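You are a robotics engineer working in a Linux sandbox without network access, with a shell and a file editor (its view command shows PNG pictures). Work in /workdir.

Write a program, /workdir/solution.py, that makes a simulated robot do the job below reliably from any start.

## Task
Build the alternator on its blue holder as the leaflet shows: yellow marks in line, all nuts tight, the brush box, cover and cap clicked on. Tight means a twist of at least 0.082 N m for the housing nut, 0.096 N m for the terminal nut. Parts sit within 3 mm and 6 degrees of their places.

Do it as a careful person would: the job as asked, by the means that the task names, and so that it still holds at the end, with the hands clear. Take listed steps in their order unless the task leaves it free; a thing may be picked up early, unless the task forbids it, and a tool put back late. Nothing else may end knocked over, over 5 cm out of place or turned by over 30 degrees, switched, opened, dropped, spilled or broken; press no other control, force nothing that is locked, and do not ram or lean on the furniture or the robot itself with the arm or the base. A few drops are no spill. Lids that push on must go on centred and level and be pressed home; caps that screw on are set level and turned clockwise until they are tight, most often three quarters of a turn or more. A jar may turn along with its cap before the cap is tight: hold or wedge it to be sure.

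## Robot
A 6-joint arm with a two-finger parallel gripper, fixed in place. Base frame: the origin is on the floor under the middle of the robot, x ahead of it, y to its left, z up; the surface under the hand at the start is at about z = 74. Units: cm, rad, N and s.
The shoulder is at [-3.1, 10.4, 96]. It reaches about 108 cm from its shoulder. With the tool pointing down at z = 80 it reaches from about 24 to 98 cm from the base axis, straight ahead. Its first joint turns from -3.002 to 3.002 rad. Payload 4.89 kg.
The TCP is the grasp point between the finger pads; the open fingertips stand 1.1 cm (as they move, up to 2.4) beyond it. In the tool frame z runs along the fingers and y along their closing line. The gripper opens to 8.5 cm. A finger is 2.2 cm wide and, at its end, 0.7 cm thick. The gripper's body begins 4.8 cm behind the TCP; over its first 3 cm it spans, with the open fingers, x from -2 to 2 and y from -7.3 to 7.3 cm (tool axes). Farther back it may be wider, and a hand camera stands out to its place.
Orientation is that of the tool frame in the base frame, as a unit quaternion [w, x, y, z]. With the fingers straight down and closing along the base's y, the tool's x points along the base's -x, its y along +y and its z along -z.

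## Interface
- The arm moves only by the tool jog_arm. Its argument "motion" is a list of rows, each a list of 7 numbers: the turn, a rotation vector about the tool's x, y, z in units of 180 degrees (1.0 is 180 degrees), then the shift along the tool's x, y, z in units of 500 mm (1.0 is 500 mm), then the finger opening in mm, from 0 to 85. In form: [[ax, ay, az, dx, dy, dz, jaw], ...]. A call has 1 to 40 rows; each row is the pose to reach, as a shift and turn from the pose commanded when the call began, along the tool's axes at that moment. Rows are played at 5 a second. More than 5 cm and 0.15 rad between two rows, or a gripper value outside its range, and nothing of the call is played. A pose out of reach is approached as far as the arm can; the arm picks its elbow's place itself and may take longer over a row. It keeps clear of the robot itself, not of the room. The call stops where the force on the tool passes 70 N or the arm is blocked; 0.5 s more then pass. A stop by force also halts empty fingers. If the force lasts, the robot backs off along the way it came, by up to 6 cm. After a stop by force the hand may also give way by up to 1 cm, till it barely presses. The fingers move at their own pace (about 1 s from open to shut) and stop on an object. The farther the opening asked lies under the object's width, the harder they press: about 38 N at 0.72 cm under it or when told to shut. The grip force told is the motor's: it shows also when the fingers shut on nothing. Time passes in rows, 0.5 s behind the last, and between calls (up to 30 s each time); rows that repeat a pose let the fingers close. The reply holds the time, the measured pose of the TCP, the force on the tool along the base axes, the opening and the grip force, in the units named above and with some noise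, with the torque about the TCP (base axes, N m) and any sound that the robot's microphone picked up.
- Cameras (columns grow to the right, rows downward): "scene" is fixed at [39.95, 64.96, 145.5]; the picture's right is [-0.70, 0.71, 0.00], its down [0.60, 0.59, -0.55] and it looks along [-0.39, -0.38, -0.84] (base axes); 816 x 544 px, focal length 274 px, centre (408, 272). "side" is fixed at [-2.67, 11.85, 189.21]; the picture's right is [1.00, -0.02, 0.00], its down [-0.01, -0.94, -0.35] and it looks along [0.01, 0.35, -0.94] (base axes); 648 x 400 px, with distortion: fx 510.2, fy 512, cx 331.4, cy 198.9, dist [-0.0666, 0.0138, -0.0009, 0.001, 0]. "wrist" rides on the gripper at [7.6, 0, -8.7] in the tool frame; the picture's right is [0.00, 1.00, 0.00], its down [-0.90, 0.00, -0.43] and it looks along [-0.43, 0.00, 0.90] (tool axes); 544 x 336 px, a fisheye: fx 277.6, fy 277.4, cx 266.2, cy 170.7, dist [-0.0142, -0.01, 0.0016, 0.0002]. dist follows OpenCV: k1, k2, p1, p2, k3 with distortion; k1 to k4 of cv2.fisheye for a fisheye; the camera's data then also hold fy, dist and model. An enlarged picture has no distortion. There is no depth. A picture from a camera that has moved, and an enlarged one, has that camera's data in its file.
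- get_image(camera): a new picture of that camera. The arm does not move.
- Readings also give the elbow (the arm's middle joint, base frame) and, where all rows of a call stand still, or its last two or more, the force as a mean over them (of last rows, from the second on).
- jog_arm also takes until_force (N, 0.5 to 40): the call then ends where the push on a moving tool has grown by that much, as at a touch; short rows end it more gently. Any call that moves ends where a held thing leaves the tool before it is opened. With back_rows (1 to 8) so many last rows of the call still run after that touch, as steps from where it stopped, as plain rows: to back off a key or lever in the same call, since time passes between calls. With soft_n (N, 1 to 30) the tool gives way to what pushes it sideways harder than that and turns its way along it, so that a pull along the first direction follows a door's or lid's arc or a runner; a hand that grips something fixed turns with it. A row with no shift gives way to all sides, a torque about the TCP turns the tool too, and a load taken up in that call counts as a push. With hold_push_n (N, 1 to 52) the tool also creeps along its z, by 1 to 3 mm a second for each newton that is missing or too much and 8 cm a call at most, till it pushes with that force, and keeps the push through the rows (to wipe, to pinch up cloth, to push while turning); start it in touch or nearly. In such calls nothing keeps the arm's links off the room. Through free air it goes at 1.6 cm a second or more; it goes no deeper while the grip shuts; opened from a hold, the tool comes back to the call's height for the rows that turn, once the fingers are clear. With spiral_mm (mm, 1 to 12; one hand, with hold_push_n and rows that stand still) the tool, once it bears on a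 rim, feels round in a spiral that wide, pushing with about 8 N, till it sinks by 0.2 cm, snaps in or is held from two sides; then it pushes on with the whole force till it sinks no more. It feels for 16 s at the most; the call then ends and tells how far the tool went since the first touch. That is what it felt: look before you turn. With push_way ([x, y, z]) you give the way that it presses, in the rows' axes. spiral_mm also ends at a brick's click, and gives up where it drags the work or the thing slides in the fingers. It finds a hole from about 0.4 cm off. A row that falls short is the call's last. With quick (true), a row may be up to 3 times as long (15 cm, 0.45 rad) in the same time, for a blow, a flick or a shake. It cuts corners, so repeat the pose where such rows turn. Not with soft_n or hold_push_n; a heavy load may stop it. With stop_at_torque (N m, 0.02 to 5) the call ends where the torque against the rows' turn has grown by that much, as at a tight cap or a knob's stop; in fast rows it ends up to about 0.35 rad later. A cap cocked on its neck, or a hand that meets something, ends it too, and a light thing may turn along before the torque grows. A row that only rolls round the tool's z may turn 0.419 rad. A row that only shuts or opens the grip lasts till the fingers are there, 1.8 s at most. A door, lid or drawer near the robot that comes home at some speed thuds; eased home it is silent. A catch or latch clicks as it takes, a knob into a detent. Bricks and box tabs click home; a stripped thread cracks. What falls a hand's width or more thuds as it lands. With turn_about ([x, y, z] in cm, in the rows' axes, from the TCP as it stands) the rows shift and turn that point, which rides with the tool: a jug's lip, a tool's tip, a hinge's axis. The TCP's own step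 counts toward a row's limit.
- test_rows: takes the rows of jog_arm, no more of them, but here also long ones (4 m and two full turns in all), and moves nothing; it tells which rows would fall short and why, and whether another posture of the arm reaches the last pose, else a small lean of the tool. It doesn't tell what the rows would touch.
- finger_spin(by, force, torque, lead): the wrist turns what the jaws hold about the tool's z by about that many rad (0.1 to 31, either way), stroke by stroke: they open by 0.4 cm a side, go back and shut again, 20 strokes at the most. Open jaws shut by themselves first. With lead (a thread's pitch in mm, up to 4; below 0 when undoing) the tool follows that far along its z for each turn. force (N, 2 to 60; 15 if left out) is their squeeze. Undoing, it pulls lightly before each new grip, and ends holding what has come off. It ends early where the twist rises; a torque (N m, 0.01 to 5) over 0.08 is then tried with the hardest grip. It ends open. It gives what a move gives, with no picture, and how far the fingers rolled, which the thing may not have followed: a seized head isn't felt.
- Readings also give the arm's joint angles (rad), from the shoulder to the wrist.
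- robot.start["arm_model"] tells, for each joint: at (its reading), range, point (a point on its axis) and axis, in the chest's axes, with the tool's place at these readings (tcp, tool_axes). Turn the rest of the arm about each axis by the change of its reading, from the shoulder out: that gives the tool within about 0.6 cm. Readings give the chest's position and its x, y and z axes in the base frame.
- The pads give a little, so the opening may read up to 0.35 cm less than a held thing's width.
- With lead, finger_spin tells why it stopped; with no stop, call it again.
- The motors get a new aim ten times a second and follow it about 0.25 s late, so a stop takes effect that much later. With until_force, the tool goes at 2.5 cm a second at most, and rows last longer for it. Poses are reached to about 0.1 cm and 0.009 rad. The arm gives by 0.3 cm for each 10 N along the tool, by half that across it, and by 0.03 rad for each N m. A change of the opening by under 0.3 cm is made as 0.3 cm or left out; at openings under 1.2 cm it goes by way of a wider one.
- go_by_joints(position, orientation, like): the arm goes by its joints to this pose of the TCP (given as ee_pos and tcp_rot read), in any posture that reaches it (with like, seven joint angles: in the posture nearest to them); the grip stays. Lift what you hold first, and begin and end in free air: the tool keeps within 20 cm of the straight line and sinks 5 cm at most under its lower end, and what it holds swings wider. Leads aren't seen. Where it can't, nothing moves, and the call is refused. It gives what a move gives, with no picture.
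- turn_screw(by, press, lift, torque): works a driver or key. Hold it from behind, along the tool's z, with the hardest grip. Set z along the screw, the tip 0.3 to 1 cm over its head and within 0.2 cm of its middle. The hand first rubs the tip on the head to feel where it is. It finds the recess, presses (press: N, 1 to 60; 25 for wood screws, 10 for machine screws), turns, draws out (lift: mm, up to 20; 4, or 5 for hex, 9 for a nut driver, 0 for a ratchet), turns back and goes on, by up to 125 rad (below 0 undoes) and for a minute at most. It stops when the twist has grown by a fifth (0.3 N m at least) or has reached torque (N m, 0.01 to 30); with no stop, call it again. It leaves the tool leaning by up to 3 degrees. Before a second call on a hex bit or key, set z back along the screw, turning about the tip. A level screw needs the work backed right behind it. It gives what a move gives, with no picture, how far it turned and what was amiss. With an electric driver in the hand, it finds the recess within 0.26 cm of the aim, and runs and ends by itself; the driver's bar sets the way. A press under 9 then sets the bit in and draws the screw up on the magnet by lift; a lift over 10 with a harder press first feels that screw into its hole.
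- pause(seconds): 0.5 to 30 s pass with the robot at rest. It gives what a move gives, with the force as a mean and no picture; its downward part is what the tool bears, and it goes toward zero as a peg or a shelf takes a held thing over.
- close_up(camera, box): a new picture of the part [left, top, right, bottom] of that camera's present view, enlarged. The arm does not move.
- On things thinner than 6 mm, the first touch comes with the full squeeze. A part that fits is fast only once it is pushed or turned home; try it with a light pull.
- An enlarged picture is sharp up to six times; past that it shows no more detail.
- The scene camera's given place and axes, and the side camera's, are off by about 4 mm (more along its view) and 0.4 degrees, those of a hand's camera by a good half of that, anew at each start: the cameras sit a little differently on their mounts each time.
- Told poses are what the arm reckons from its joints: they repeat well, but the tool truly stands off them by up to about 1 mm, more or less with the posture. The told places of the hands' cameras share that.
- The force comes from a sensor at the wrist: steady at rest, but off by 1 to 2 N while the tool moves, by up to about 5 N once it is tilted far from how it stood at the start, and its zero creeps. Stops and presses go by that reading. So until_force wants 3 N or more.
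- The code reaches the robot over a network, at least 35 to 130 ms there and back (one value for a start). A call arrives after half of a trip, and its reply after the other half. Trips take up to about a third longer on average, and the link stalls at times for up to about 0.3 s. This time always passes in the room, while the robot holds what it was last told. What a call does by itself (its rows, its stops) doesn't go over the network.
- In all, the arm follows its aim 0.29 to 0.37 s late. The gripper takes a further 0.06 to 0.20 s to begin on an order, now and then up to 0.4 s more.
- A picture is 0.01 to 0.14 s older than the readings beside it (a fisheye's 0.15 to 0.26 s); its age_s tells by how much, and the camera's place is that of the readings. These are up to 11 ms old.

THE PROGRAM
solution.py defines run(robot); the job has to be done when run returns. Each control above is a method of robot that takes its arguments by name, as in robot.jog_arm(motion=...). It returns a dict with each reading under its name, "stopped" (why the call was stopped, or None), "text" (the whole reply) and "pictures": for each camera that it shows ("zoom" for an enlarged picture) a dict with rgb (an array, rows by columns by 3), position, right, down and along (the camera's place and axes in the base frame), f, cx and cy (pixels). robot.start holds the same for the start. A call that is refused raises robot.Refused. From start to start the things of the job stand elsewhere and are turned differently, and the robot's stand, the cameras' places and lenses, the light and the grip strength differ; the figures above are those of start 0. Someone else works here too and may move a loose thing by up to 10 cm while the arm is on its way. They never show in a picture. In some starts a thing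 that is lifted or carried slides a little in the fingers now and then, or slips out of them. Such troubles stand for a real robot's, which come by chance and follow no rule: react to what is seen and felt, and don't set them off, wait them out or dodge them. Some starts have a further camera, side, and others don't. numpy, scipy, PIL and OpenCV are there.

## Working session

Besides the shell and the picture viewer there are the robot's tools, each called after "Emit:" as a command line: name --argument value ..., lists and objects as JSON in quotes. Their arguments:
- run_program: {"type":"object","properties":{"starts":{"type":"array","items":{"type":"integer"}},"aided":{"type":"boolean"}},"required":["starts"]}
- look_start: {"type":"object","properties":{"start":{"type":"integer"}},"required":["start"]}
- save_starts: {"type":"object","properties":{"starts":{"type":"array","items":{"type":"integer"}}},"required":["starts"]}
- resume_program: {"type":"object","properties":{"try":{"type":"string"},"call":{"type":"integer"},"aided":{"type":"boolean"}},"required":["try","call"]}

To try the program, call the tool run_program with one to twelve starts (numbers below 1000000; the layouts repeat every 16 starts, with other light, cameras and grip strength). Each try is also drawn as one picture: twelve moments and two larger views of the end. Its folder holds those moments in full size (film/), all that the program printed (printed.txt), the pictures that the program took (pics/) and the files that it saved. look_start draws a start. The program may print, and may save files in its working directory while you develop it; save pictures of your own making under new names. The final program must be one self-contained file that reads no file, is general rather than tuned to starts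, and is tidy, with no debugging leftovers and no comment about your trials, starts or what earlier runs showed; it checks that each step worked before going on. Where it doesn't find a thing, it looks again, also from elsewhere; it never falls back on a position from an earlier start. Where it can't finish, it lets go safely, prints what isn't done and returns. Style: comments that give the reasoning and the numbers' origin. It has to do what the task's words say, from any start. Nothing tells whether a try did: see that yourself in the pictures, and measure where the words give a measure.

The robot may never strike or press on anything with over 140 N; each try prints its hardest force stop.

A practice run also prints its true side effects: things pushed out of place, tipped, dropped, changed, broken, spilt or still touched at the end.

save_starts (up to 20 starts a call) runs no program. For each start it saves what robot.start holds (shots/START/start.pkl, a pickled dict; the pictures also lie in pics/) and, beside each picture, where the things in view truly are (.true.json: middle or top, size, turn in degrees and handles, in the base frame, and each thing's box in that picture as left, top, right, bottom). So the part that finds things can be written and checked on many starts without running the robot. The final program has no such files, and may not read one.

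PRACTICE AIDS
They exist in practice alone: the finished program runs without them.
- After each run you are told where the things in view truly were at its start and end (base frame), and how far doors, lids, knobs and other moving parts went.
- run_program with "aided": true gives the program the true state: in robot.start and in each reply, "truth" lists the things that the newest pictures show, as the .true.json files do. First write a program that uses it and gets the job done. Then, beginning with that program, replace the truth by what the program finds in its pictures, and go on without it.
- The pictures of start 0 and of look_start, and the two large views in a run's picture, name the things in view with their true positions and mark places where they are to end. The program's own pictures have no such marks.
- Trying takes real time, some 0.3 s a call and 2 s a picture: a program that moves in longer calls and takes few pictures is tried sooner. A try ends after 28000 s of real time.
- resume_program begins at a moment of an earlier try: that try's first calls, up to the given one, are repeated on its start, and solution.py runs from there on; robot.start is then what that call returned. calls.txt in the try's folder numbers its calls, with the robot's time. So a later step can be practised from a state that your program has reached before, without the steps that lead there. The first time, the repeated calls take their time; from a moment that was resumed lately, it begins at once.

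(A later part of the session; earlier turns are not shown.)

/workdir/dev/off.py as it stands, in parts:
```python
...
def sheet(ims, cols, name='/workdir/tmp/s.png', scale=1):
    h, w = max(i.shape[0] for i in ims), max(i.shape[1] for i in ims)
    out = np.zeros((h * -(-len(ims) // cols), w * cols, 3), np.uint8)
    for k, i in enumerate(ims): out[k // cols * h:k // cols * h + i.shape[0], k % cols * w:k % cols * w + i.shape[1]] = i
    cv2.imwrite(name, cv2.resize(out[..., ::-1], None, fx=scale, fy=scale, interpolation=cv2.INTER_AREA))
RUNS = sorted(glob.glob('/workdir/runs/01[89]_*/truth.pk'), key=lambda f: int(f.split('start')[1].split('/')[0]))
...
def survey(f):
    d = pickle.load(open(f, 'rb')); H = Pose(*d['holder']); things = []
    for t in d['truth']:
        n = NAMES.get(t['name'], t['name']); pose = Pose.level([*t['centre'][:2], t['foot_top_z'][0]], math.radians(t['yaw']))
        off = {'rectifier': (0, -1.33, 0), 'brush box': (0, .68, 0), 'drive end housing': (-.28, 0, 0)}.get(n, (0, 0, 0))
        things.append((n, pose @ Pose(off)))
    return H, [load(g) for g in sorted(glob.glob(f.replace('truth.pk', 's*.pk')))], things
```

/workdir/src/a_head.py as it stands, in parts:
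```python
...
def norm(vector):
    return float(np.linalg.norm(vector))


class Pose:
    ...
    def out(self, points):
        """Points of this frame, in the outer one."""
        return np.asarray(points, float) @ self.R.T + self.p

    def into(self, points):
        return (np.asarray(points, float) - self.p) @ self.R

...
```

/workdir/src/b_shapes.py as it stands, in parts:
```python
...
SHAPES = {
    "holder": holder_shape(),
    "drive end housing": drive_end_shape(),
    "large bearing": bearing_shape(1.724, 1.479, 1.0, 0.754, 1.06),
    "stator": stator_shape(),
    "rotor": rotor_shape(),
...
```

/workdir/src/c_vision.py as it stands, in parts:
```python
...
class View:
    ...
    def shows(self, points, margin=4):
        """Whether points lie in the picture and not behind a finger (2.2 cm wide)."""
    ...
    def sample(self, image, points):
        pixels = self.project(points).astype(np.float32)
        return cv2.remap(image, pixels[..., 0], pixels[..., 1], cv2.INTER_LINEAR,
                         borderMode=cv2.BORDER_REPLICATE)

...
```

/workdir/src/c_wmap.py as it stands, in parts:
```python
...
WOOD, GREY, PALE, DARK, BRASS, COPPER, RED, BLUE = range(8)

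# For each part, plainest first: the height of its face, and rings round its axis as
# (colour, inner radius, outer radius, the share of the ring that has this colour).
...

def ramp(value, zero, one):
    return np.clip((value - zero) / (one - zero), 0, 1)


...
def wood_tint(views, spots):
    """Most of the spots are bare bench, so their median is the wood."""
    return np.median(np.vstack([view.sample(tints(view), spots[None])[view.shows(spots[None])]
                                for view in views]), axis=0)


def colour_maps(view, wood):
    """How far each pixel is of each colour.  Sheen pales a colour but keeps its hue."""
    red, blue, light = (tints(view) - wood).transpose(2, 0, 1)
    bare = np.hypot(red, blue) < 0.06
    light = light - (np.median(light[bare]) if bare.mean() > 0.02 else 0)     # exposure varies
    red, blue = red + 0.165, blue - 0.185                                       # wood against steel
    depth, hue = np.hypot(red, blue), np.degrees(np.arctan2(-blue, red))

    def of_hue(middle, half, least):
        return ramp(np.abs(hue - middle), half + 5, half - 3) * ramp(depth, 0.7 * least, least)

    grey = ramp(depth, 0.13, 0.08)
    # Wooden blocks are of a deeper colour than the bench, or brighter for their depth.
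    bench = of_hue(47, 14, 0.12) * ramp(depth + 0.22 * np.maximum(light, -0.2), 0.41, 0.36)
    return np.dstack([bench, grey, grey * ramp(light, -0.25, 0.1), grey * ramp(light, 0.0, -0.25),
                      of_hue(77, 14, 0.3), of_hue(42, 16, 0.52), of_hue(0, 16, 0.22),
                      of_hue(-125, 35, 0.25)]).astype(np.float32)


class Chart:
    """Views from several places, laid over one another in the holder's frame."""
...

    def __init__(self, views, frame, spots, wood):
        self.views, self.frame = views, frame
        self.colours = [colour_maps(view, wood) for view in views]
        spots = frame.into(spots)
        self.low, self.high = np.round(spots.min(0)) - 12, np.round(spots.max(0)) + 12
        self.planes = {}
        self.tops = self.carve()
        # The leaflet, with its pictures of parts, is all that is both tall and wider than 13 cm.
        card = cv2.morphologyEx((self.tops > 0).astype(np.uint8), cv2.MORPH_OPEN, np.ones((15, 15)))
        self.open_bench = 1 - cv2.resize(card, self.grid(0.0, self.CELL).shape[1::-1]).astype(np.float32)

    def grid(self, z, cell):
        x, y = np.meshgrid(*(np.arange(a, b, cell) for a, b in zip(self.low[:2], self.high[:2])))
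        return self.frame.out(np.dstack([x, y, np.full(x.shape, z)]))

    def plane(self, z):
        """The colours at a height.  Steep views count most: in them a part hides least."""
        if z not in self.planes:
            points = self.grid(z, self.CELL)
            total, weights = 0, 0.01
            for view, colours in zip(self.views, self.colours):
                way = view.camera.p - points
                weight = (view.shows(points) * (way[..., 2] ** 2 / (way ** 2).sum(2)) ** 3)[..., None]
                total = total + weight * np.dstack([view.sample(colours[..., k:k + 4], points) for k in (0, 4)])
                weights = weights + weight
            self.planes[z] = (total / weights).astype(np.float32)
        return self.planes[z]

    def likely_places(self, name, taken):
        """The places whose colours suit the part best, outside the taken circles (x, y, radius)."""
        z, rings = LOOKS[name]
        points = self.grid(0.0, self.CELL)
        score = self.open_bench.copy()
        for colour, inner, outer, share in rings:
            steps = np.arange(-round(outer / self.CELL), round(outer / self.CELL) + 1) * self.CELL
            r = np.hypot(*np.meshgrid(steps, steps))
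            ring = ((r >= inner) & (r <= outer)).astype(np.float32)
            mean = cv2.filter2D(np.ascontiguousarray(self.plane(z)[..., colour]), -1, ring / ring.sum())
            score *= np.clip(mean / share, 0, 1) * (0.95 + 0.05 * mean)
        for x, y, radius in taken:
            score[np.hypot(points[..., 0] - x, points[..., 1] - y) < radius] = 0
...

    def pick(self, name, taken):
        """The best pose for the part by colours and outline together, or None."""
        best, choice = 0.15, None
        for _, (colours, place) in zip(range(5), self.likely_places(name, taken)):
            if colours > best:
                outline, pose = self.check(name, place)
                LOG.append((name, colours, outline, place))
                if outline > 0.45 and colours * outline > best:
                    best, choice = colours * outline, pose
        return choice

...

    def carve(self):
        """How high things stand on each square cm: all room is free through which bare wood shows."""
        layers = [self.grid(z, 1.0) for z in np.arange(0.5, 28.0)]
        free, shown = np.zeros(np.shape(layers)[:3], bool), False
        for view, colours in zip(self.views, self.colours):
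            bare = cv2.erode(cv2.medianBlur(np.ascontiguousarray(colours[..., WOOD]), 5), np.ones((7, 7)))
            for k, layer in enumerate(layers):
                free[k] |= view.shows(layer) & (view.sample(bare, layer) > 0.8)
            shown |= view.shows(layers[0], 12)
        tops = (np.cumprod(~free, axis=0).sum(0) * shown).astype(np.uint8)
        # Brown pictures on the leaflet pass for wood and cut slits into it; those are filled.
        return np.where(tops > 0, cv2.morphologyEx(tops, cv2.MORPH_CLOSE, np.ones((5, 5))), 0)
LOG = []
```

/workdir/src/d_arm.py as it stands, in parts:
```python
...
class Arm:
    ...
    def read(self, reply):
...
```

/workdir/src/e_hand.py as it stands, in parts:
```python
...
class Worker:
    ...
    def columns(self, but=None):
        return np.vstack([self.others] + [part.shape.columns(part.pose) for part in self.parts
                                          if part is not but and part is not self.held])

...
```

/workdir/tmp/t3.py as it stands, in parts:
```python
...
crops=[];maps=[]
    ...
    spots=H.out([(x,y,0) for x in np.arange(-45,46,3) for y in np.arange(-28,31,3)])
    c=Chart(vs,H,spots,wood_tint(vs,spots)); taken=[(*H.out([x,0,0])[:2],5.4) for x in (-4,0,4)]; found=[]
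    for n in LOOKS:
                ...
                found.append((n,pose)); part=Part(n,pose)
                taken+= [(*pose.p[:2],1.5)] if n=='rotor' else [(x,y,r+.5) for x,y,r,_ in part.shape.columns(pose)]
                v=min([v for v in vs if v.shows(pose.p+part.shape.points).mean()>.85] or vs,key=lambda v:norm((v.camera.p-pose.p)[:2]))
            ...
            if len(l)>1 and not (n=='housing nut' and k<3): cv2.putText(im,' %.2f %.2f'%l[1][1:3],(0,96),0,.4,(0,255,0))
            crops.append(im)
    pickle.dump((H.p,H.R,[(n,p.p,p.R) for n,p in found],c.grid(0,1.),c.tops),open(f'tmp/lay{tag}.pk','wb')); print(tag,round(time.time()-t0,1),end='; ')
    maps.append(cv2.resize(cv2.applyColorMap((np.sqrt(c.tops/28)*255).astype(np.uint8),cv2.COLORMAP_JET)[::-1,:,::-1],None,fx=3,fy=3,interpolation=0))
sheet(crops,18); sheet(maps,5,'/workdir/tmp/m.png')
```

View /workdir/tmp/s.png

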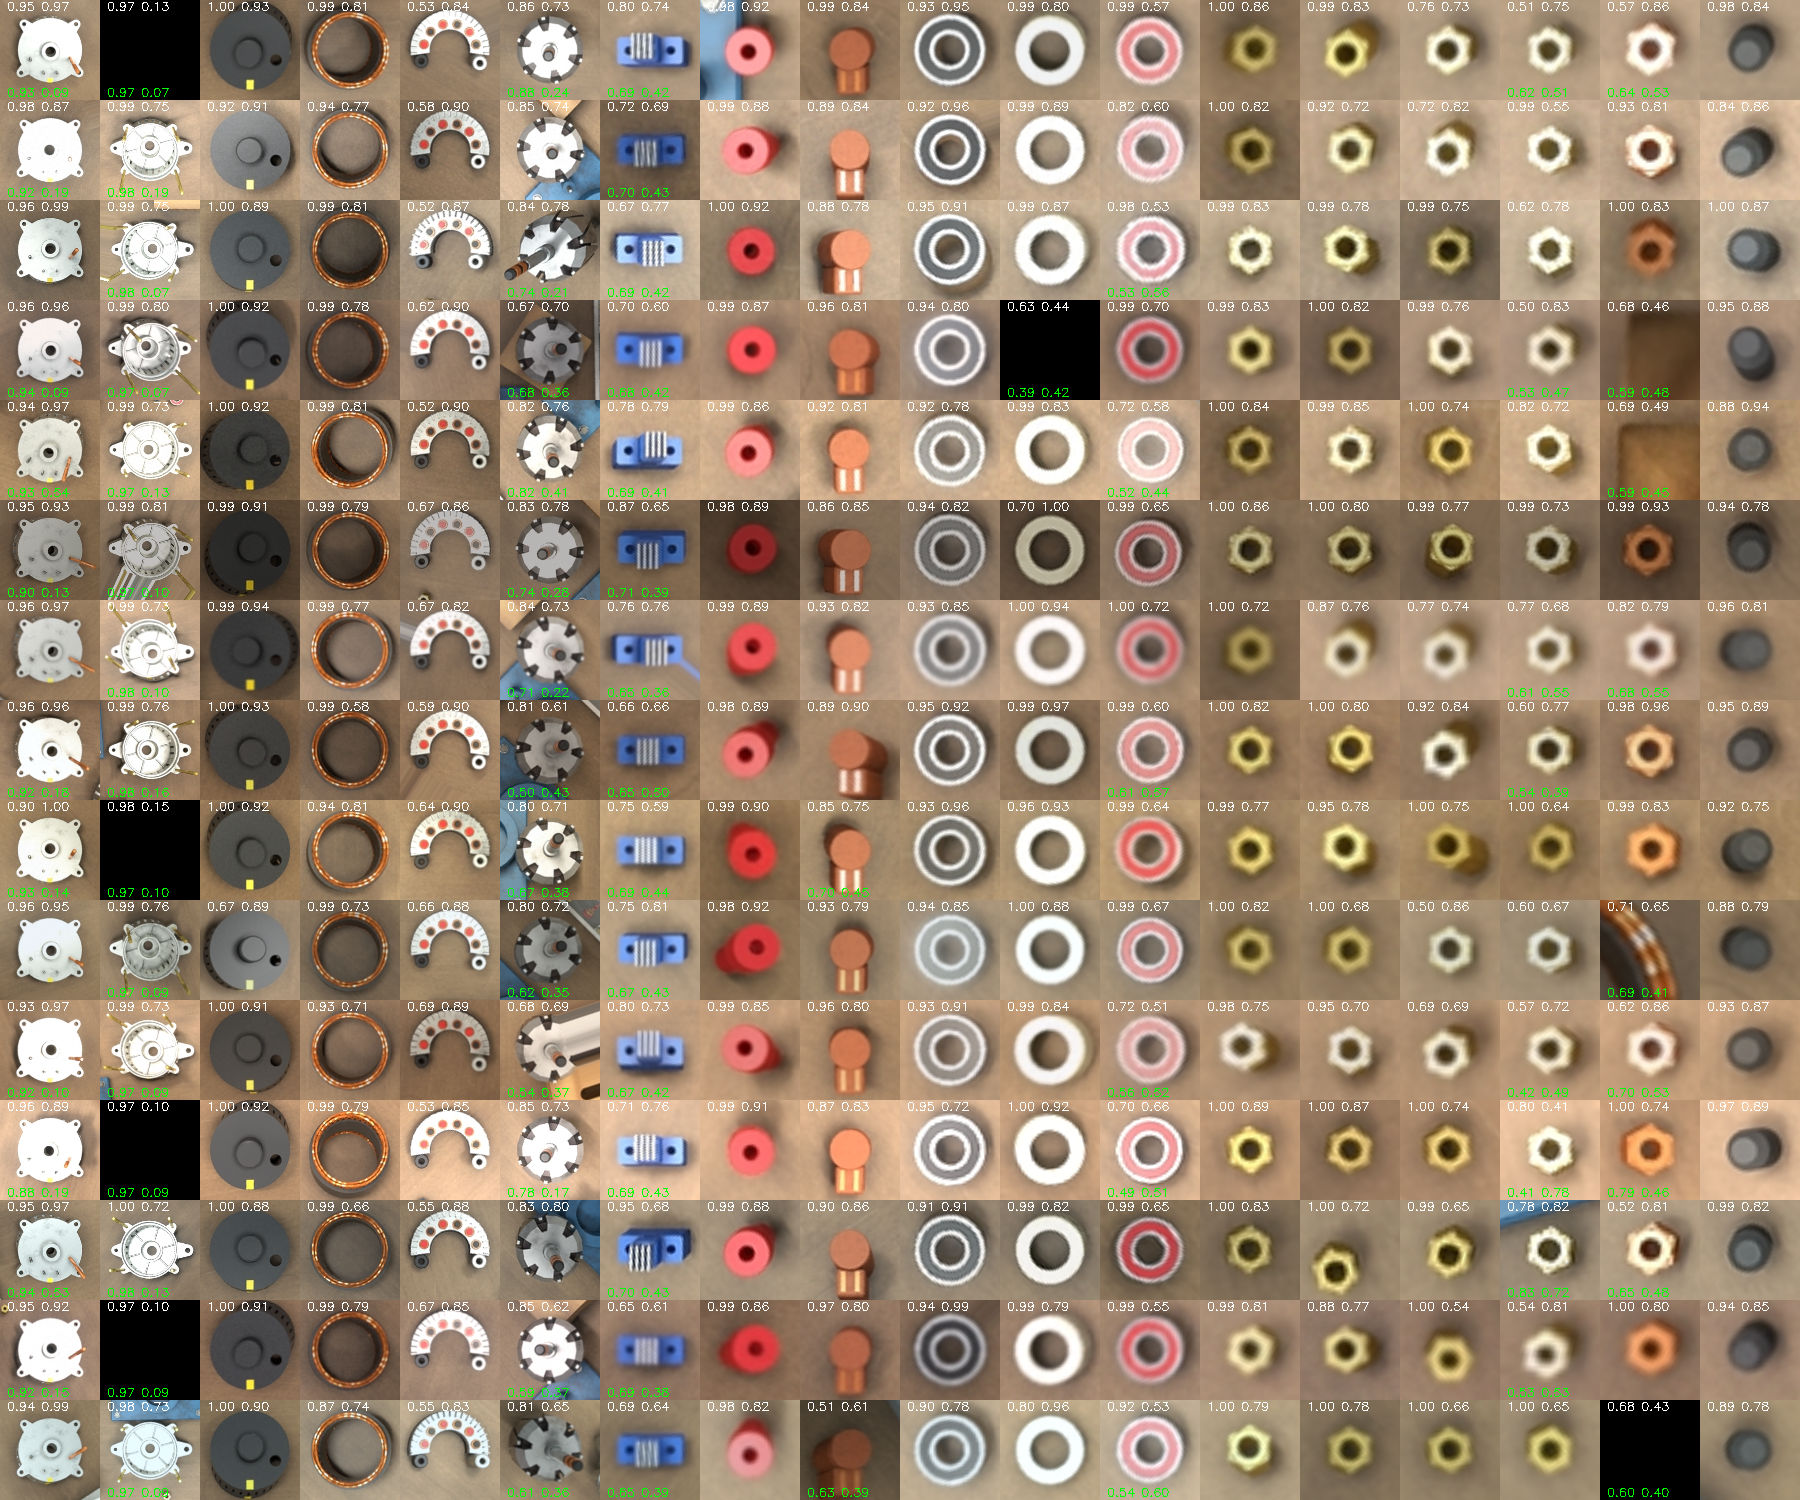

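View /workdir/tmp/m.png

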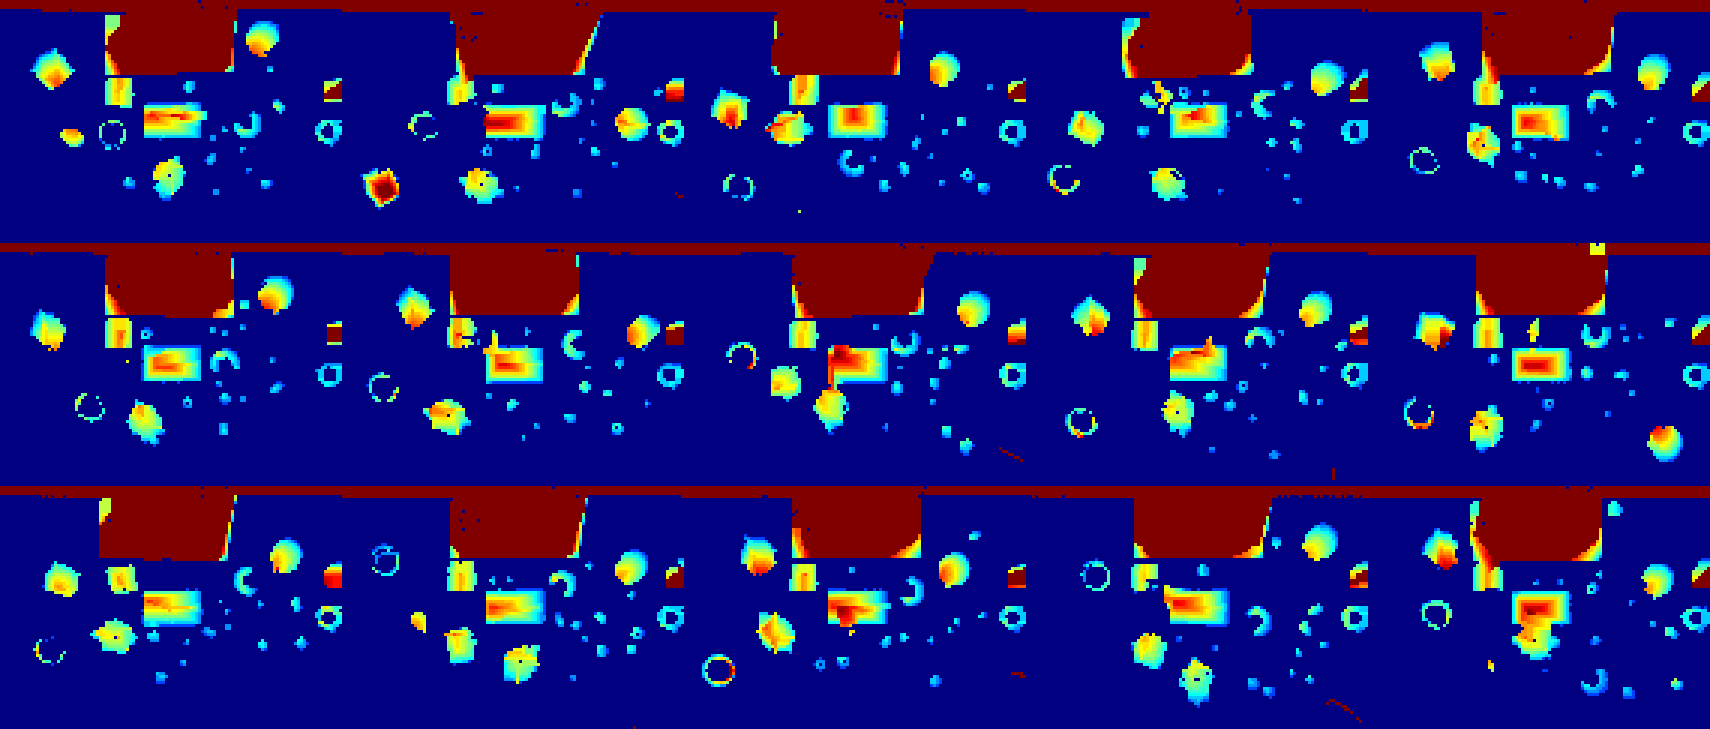

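```bash
cd /workdir; python3 - <<'E'
s=open('src/c_wmap.py').read()
a=s.index("# For each part, plainest"); b=s.index("def ramp")
s=s[:a]+'''# For each part, plainest first: the height of its face, the radius from which on the bench is
# bare, and rings round its axis: (colour, inner radius, outer radius, share of that colour).
LOOKS = {
    "slip ring housing": (3.5, 7.2, [(PALE, 1.2, 5.3, 1.0)]),
    "drive end housing": (2.5, 7.2, [(PALE, 1.0, 5.3, 0.7)]),
    "cover": (3.5, 6.2, [(DARK, 0.0, 5.1, 0.9)]),
    "stator": (4.2, 6.0, [(COPPER, 3.95, 4.6, 0.8)]),
    "rectifier": (1.0, 5.4, [(GREY, 2.4, 4.6, 0.5), (RED, 2.6, 3.6, 0.1), (WOOD, 0.0, 1.8, 0.8)]),
    "rotor": (8.3, 4.8, [(GREY, 0.0, 3.6, 1.0), (DARK, 2.4, 3.6, 0.25)]),
    "regulator": (1.0, 2.5, [(BLUE, 0.0, 1.7, 0.5)]),
    "bush": (1.8, 1.9, [(RED, 0.0, 0.9, 1.0)]),
    "brush box": (1.8, 3.3, [(COPPER, 0.0, 1.2, 1.0)]),
    "large bearing": (1.0, 2.5, [(GREY, 0.8, 1.7, 1.0), (DARK, 1.1, 1.4, 0.3), (PALE, 0.8, 1.7, 0.15)]),
    "sleeve": (0.8, 2.4, [(GREY, 1.0, 1.6, 0.7)]),
    "small bearing": (0.8, 2.1, [(RED, 0.7, 1.3, 0.7)]),
    "housing nut": (0.8, 1.5, [(BRASS, 0.0, 0.7, 0.7)]),
    "terminal nut": (0.8, 1.6, [(COPPER, 0.0, 0.8, 0.5)]),
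    "cap": (1.0, 1.6, [(DARK, 0.0, 0.7, 0.8)]),
}


'''+s[b:]
a=s.index("    def __init__(self, views, frame"); b=s.index("    def pick(")
s=s[:a]+'''    def __init__(self, views, frame, spots, wood):
        self.views, self.frame = views, frame
        self.colours = [colour_maps(view, wood) for view in views]
        self.bare = [cv2.erode(cv2.medianBlur(np.ascontiguousarray(colours[..., WOOD]), 5), np.ones((7, 7)))
                     for colours in self.colours]
        spots = frame.into(spots)
        self.low, self.high = np.round(spots.min(0)) - 12, np.round(spots.max(0)) + 12
        self.planes = {}
        self.tops = self.carve()
        # The leaflet, with its pictures of parts, and the wall are all that is both tall and wide.
        _, labels, stats, _ = cv2.connectedComponentsWithStats((self.tops > 25).astype(np.uint8))
        wide = (self.tops > 25) & (stats[labels, cv2.CC_STAT_AREA] > 150)
        self.open_bench = cv2.resize(1 - wide.astype(np.float32), self.grid(0.0, self.CELL).shape[1::-1])

    def grid(self, z, cell):
        x, y = np.meshgrid(*(np.arange(a + cell / 2, b, cell) for a, b in zip(self.low[:2], self.high[:2])))
        return self.frame.out(np.dstack([x, y, np.full(x.shape, z)]))

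    def plane(self, z):
        """The mean colours at a height, and where any of the views shows bare bench through it."""
        if z not in self.planes:
            points = self.grid(z, self.CELL)
            total, weights, empty = 0, 0.01, 0
            for view, colours, bare in zip(self.views, self.colours, self.bare):
                way = view.camera.p - points
                weight = view.shows(points) * way[..., 2] ** 2 / (way ** 2).sum(2)
                total += weight[..., None] * np.dstack([view.sample(colours[..., k:k + 4], points) for k in (0, 4)])
                weights += weight
                empty = np.maximum(empty, (weight > 0) * view.sample(bare, points))
            self.planes[z] = total / weights[..., None], empty
        return self.planes[z]

    def ring_mean(self, image, inner, outer):
        steps = np.arange(-round(outer / self.CELL), round(outer / self.CELL) + 1) * self.CELL
        r = np.hypot(*np.meshgrid(steps, steps))
        ring = ((r >= inner) & (r <= outer)).astype(np.float32)
        return cv2.filter2D(image.astype(np.float32), -1, ring / ring.sum())

    def likely_places(self, name, taken):
        """The places whose colours suit the part best, outside the taken circles (x, y, radius)."""
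        z, clear, rings = LOOKS[name]
        colours, empty = self.plane(z)
        points = self.grid(0.0, self.CELL)
        known = np.zeros(empty.shape, np.uint8)
        for x, y, radius in taken:
            cell = (self.frame.into([x, y, 0]) - self.low)[:2] / self.CELL
            cv2.circle(known, tuple(map(int, cell)), round(radius / self.CELL), 1, -1)
        # A part stands by itself, and no view sees the bench through its face.
        around = self.ring_mean(np.maximum(empty, known), clear, clear + 0.8)
        score = self.open_bench * (1 - known) * ramp(around, *((0.2, 0.5) if clear > 4 else (0.6, 0.9)))
        score *= ramp(self.ring_mean(1 - empty, *rings[0][1:3]), 0.2, 0.7 * rings[0][3] + 0.2)
        for colour, inner, outer, share in rings:
            mean = self.ring_mean(colours[..., colour], inner, outer)
            score *= ramp(mean, 0, share) * (0.95 + 0.05 * mean)
        while score.max() > 0.1:
            best = np.unravel_index(score.argmax(), score.shape)
            yield float(score[best]), points[best]
            score[np.linalg.norm(points - points[best], axis=2) < max(2.0, rings[0][2])] = 0

'''+s[b:]
a=s.index("    def carve")
s=s[:a]+'''    def carve(self):
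        """How high things stand on each square cm: all room is free through which bare wood shows."""
        layers = [self.grid(z, 1.0) for z in np.arange(0.5, 28.0)]
        free, shown = np.zeros(np.shape(layers)[:3], bool), False
        for view, bare in zip(self.views, self.bare):
            for k, layer in enumerate(layers):
                free[k] |= view.shows(layer) & (view.sample(bare, layer) > 0.8)
            shown |= view.shows(layers[0], 12)
        shown = cv2.erode(shown.astype(np.uint8), np.ones((5, 5)))
        tops = (np.cumprod(~free, axis=0).sum(0) * shown).astype(np.uint8)
        # Brown pictures on the leaflet pass for wood and cut slits into it; those are filled.
        return np.where(tops > 0, cv2.morphologyEx(tops, cv2.MORPH_CLOSE, np.ones((5, 5))), 0)
LOG = []
'''
open('src/c_wmap.py','w').write(s)
E
python3 tmp/t3.py
```

```text
0 9.5; 1 8.3; 2 10.0; 3 10.9; 20 9.6; 21 10.7; 22 10.1; 23 8.6; 25 10.9; 26 8.5; 27 10.1; 28 8.9; 29 10.7; 30 9.4; 31 8.6; 
```

View /workdir/tmp/s.png

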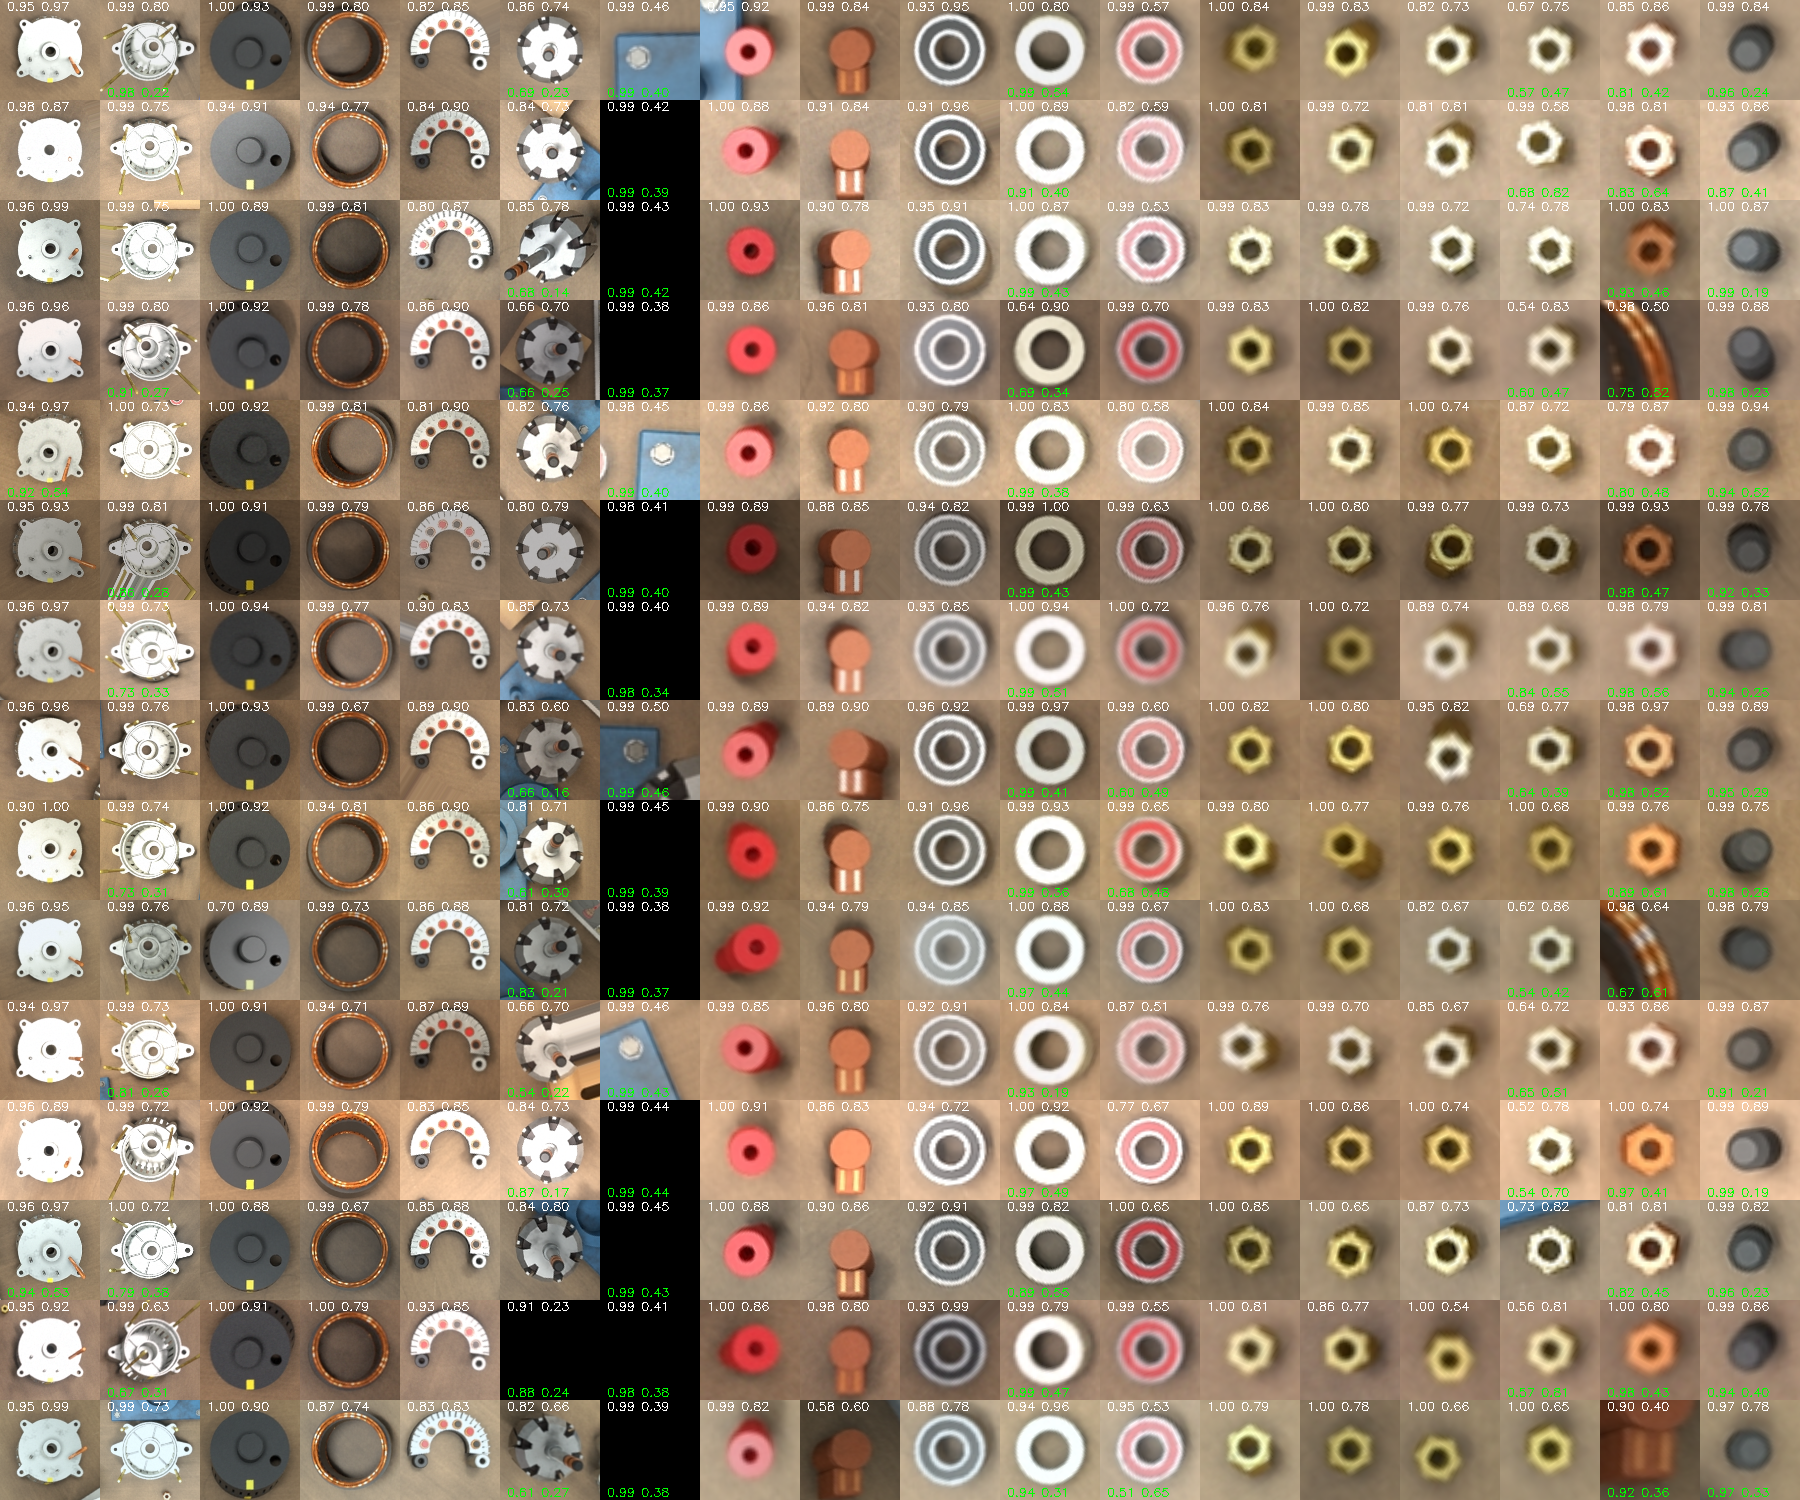

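```bash
cd /workdir; python3 - <<'E'
s=open('src/c_wmap.py').read()
s=s.replace('''    "terminal nut": (0.8, 1.6, [(COPPER, 0.0, 0.8, 0.5)]),
    "cap": (1.0, 1.6, [(DARK, 0.0, 0.7, 0.8)]),
''','''    "cap": (1.0, 1.6, [(DARK, 0.0, 0.7, 0.8)]),
    "terminal nut": (0.8, 1.6, [(COPPER, 0.0, 0.8, 0.3)]),
''').replace('(BRASS, 0.0, 0.7, 0.7)','(BRASS, 0.0, 0.7, 0.55)')
s=s.replace('''        return ramp(np.abs(hue - middle), half + 5, half - 3) * ramp(depth, 0.7 * least, least)
''','''        return ramp(np.abs(hue - middle), half + 5, half - 3) * ramp(depth, 0.7 * least, least)

    # Where red is overexposed, copper turns yellow.
    unclipped = ramp(cv2.GaussianBlur(view.rgb[..., 0], (0, 0), 0.8).astype(np.float32), 240, 220)
''').replace("of_hue(77, 14, 0.3), of_hue(42, 16, 0.52)","of_hue(80, 16, 0.25) * unclipped, of_hue(42, 16, 0.48)")
s=s.replace("mean = self.ring_mean(colours[..., colour], inner, outer)","mean = self.ring_mean(colours[..., colour] * (1 - known), inner, outer)")
s=s.replace("for _, (colours, place) in zip(range(5)","for _, (colours, place) in zip(range(8)")
open('src/c_wmap.py','w').write(s)
s=open('tmp/t3.py').read()
s=s.replace("taken=[(*H.out([x,0,0])[:2],5.4) for x in (-4,0,4)]","taken=[(*H.out([x,0,0])[:2],5.4) for x in (-4,0,4)]+list(SHAPES['holder'].columns(H)[:,:3]+[0,0,.3])")
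s=s.replace("[(x,y,r+.5) for x,y,r,_ in part.shape.columns(pose)]","[(x,y,r+.4+.15*min(t-74,5)) for x,y,r,t in part.shape.columns(pose)]")
s=s.replace("            crops.append(im)","""            crops.append(im)
            if n=='terminal nut' or k==3:
                who=lambda p:next((a[:6] for a,b in things if norm((b.p-p)[:2])<1.3),H.into(p)[:2].round())
                print(tag,n[:4],[(round(o[1],2),round(float(o[2]),2),who(o[3])) for o in l[:3]])""").replace("print(tag,round(time.time()-t0,1),end='; ')","pass")
open('tmp/t3.py','w').write(s)
E
python3 tmp/t3.py
```

```text
0 hous [(0.91, 0.75, 'housin')]
0 term [(0.97, 0.86, array([17., -3.]))]
1 hous [(0.99, 0.58, 'housin')]
1 term [(0.98, 0.81, array([26.,  6.]))]
2 hous [(0.99, 0.72, 'housin')]
2 term [(1.0, 0.83, array([45., 12.]))]
3 hous [(0.82, 0.83, 'housin')]
3 term [(0.91, 0.42, array([-13.,   4.])), (0.56, 0.45, array([-17.,   5.])), (0.5, 0.46, array([-17.,  10.]))]
20 hous [(0.98, 0.72, 'housin')]
20 term [(0.97, 0.87, array([ -2., -11.]))]
21 hous [(0.99, 0.73, 'housin')]
21 term [(1.0, 0.93, array([23., 12.]))]
22 hous [(0.98, 0.68, 'housin')]
22 term [(0.98, 0.79, array([24., -1.])), (0.89, 0.45, array([-12.,   7.]))]
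23 hous [(0.93, 0.77, 'housin'), (0.81, 0.38, array([45., 20.]))]
23 term [(0.99, 0.97, array([25.,  4.]))]
25 hous [(1.0, 0.68, 'housin')]
25 term [(1.0, 0.76, array([ 40., -12.]))]
26 hous [(0.98, 0.67, 'housin')]
26 term [(0.51, 0.96, array([-0., -8.])), (0.57, 0.4, array([-13.,   6.]))]
27 hous [(0.85, 0.72, 'housin')]
27 term [(0.97, 0.86, 'termin')]
28 hous [(0.69, 0.78, 'housin')]
28 term [(1.0, 0.74, array([39.,  4.])), (0.98, 0.46, array([-47.,  18.])), (0.97, 0.35, array([-41.,  21.]))]
29 hous [(1.0, 0.65, 'housin')]
29 term [(0.97, 0.81, array([31., -8.])), (0.89, 0.45, array([-37.,  23.]))]
30 hous [(1.0, 0.54, 'housin')]
30 term [(1.0, 0.8, array([ 42., -12.])), (0.97, 0.57, array([-15.,   6.])), (0.97, 0.37, array([-35.,  16.]))]
31 hous [(1.0, 0.65, 'housin')]
31 term [(0.88, 0.86, array([  2., -20.])), (0.97, 0.37, array([-30.,  24.]))]
```

View /workdir/tmp/s.png

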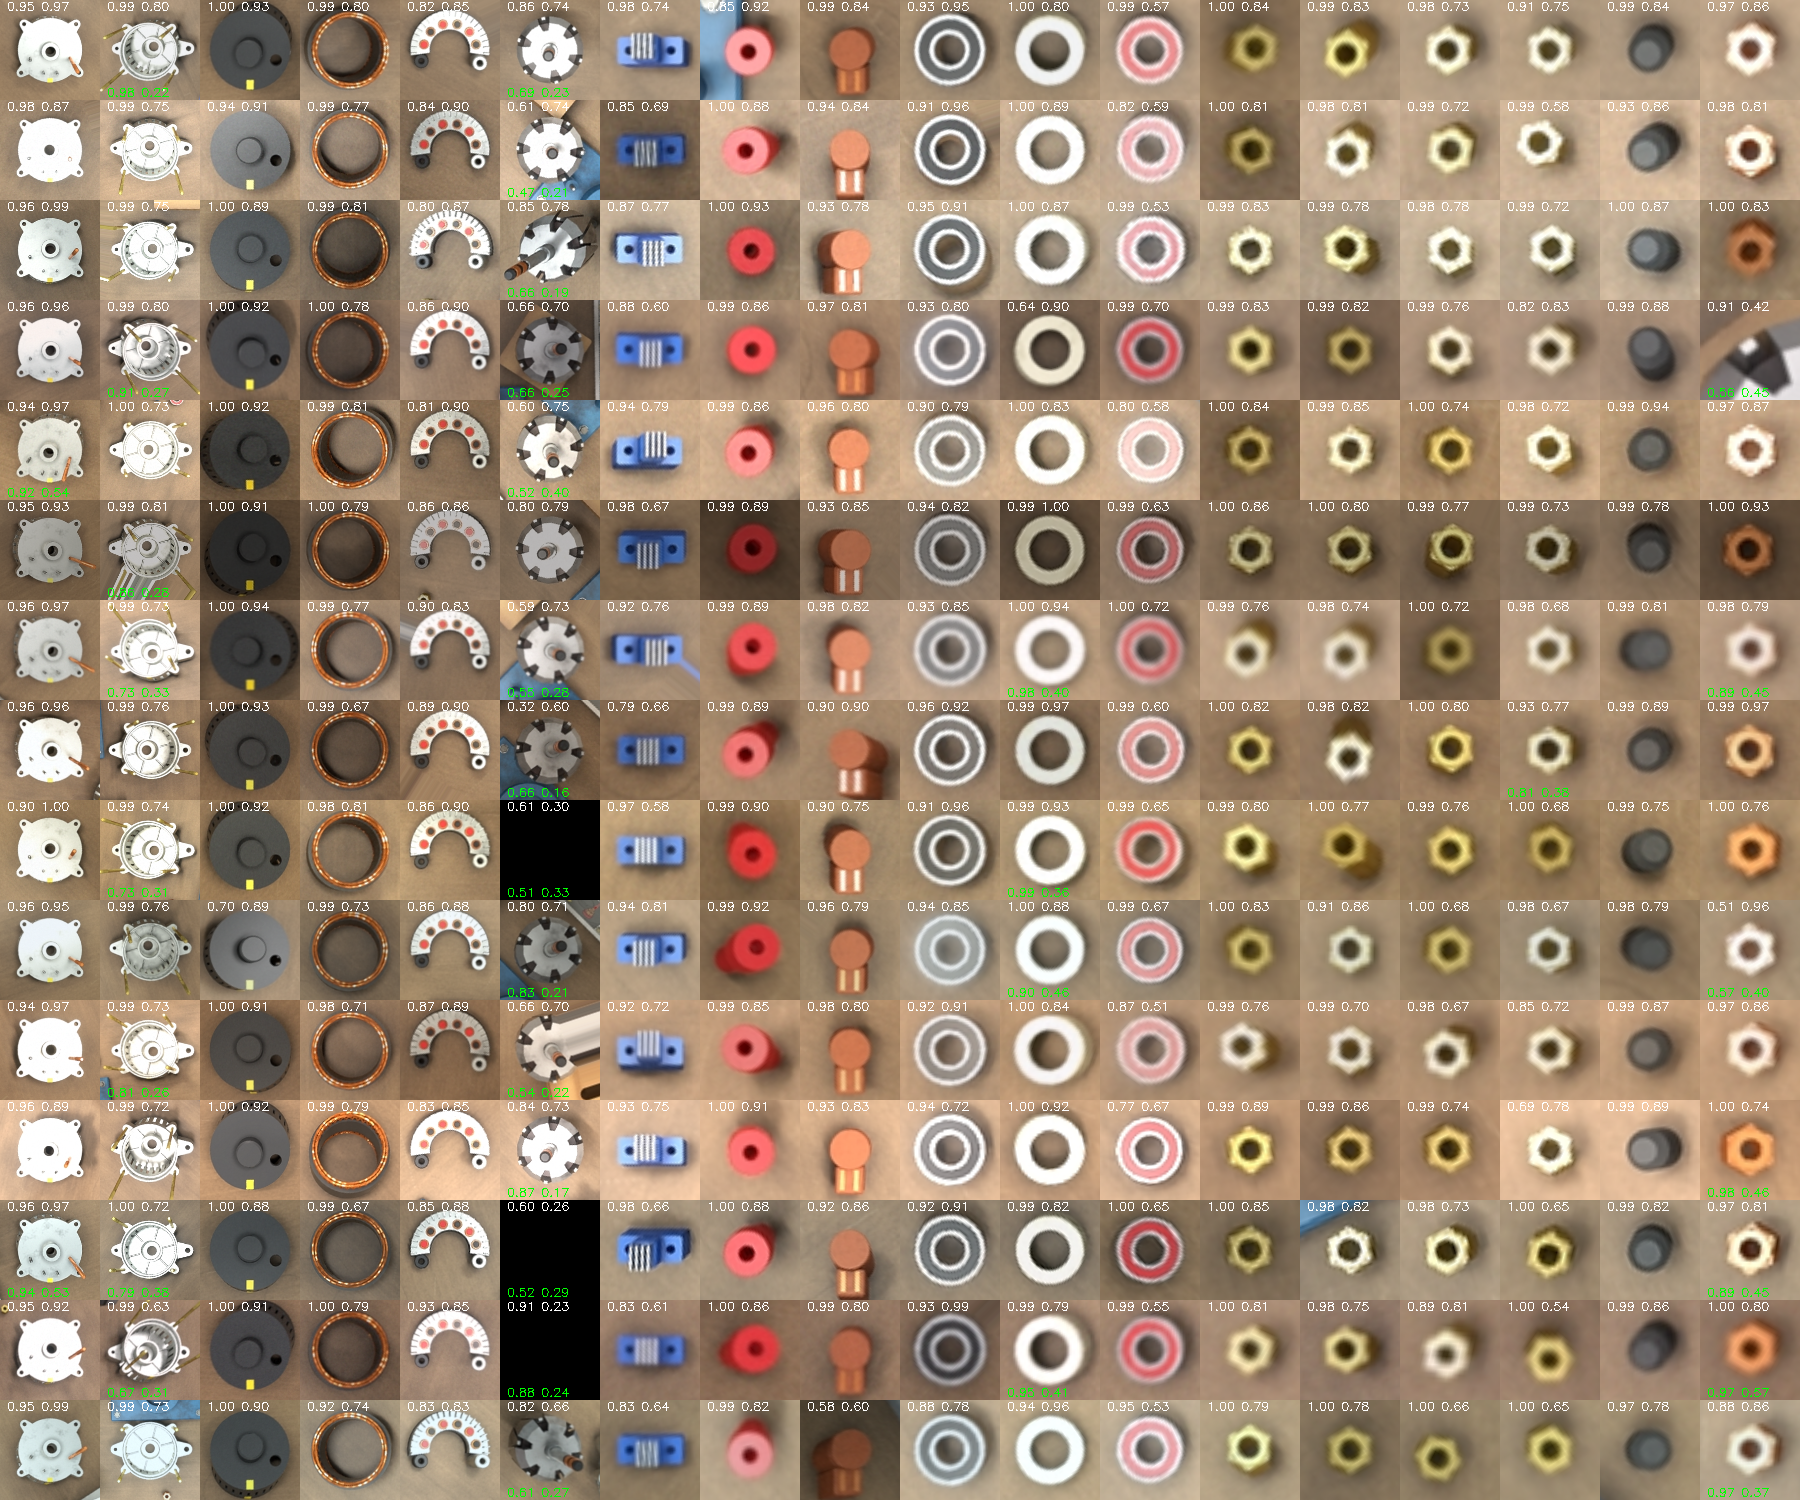

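```bash
cd /workdir; python3 - <<'E'
s=open('src/c_wmap.py').read()
s=s.replace("colours[..., colour] * (1 - known)","colours[..., colour] * (1 - known * (z < 5))")
s=s.replace("""        self.open_bench = cv2.resize(1 - wide.astype(np.float32), self.grid(0.0, self.CELL).shape[1::-1])
""","""        self.from_walls = cv2.resize(cv2.distanceTransform((~wide).astype(np.uint8), cv2.DIST_L2, 5),
                                     self.grid(0.0, self.CELL).shape[1::-1])
""").replace("score = self.open_bench * (1 - known)","score = (self.from_walls > 0.6 * clear) * (1 - known)")
open('src/c_wmap.py','w').write(s)
E
cat > tmp/t2.py <<'E'
exec(open('/workdir/dev/off.py').read())
H,vs,things=survey(RUNS[3])
spots=H.out([(x,y,0) for x in np.arange(-45,46,3) for y in np.arange(-28,31,3)])
c=Chart(vs,H,spots,wood_tint(vs,spots))
col,empty=c.plane(.8)
pal=np.array([(120,90,60),(128,128,128),(127,127,127),(-128,-128,-128),(255,255,0),(255,120,0),(255,0,0),(0,0,255)])
ims=[np.clip(col@pal,0,255).astype(np.uint8)[::-1],np.dstack([(empty*255).astype(np.uint8)[::-1]]*3)]
p=H.out([23.5,-18.3,.8]); g=np.linspace(-3,3,100)
cr=[v.sample(v.rgb,p+np.dstack([*np.meshgrid(g,g),np.zeros((100,100))])) for v in vs if v.shows(p[None])[0]]
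sheet(ims+[np.hstack(cr)],3)
E
python3 tmp/t2.py
```

```text
(no output)
```

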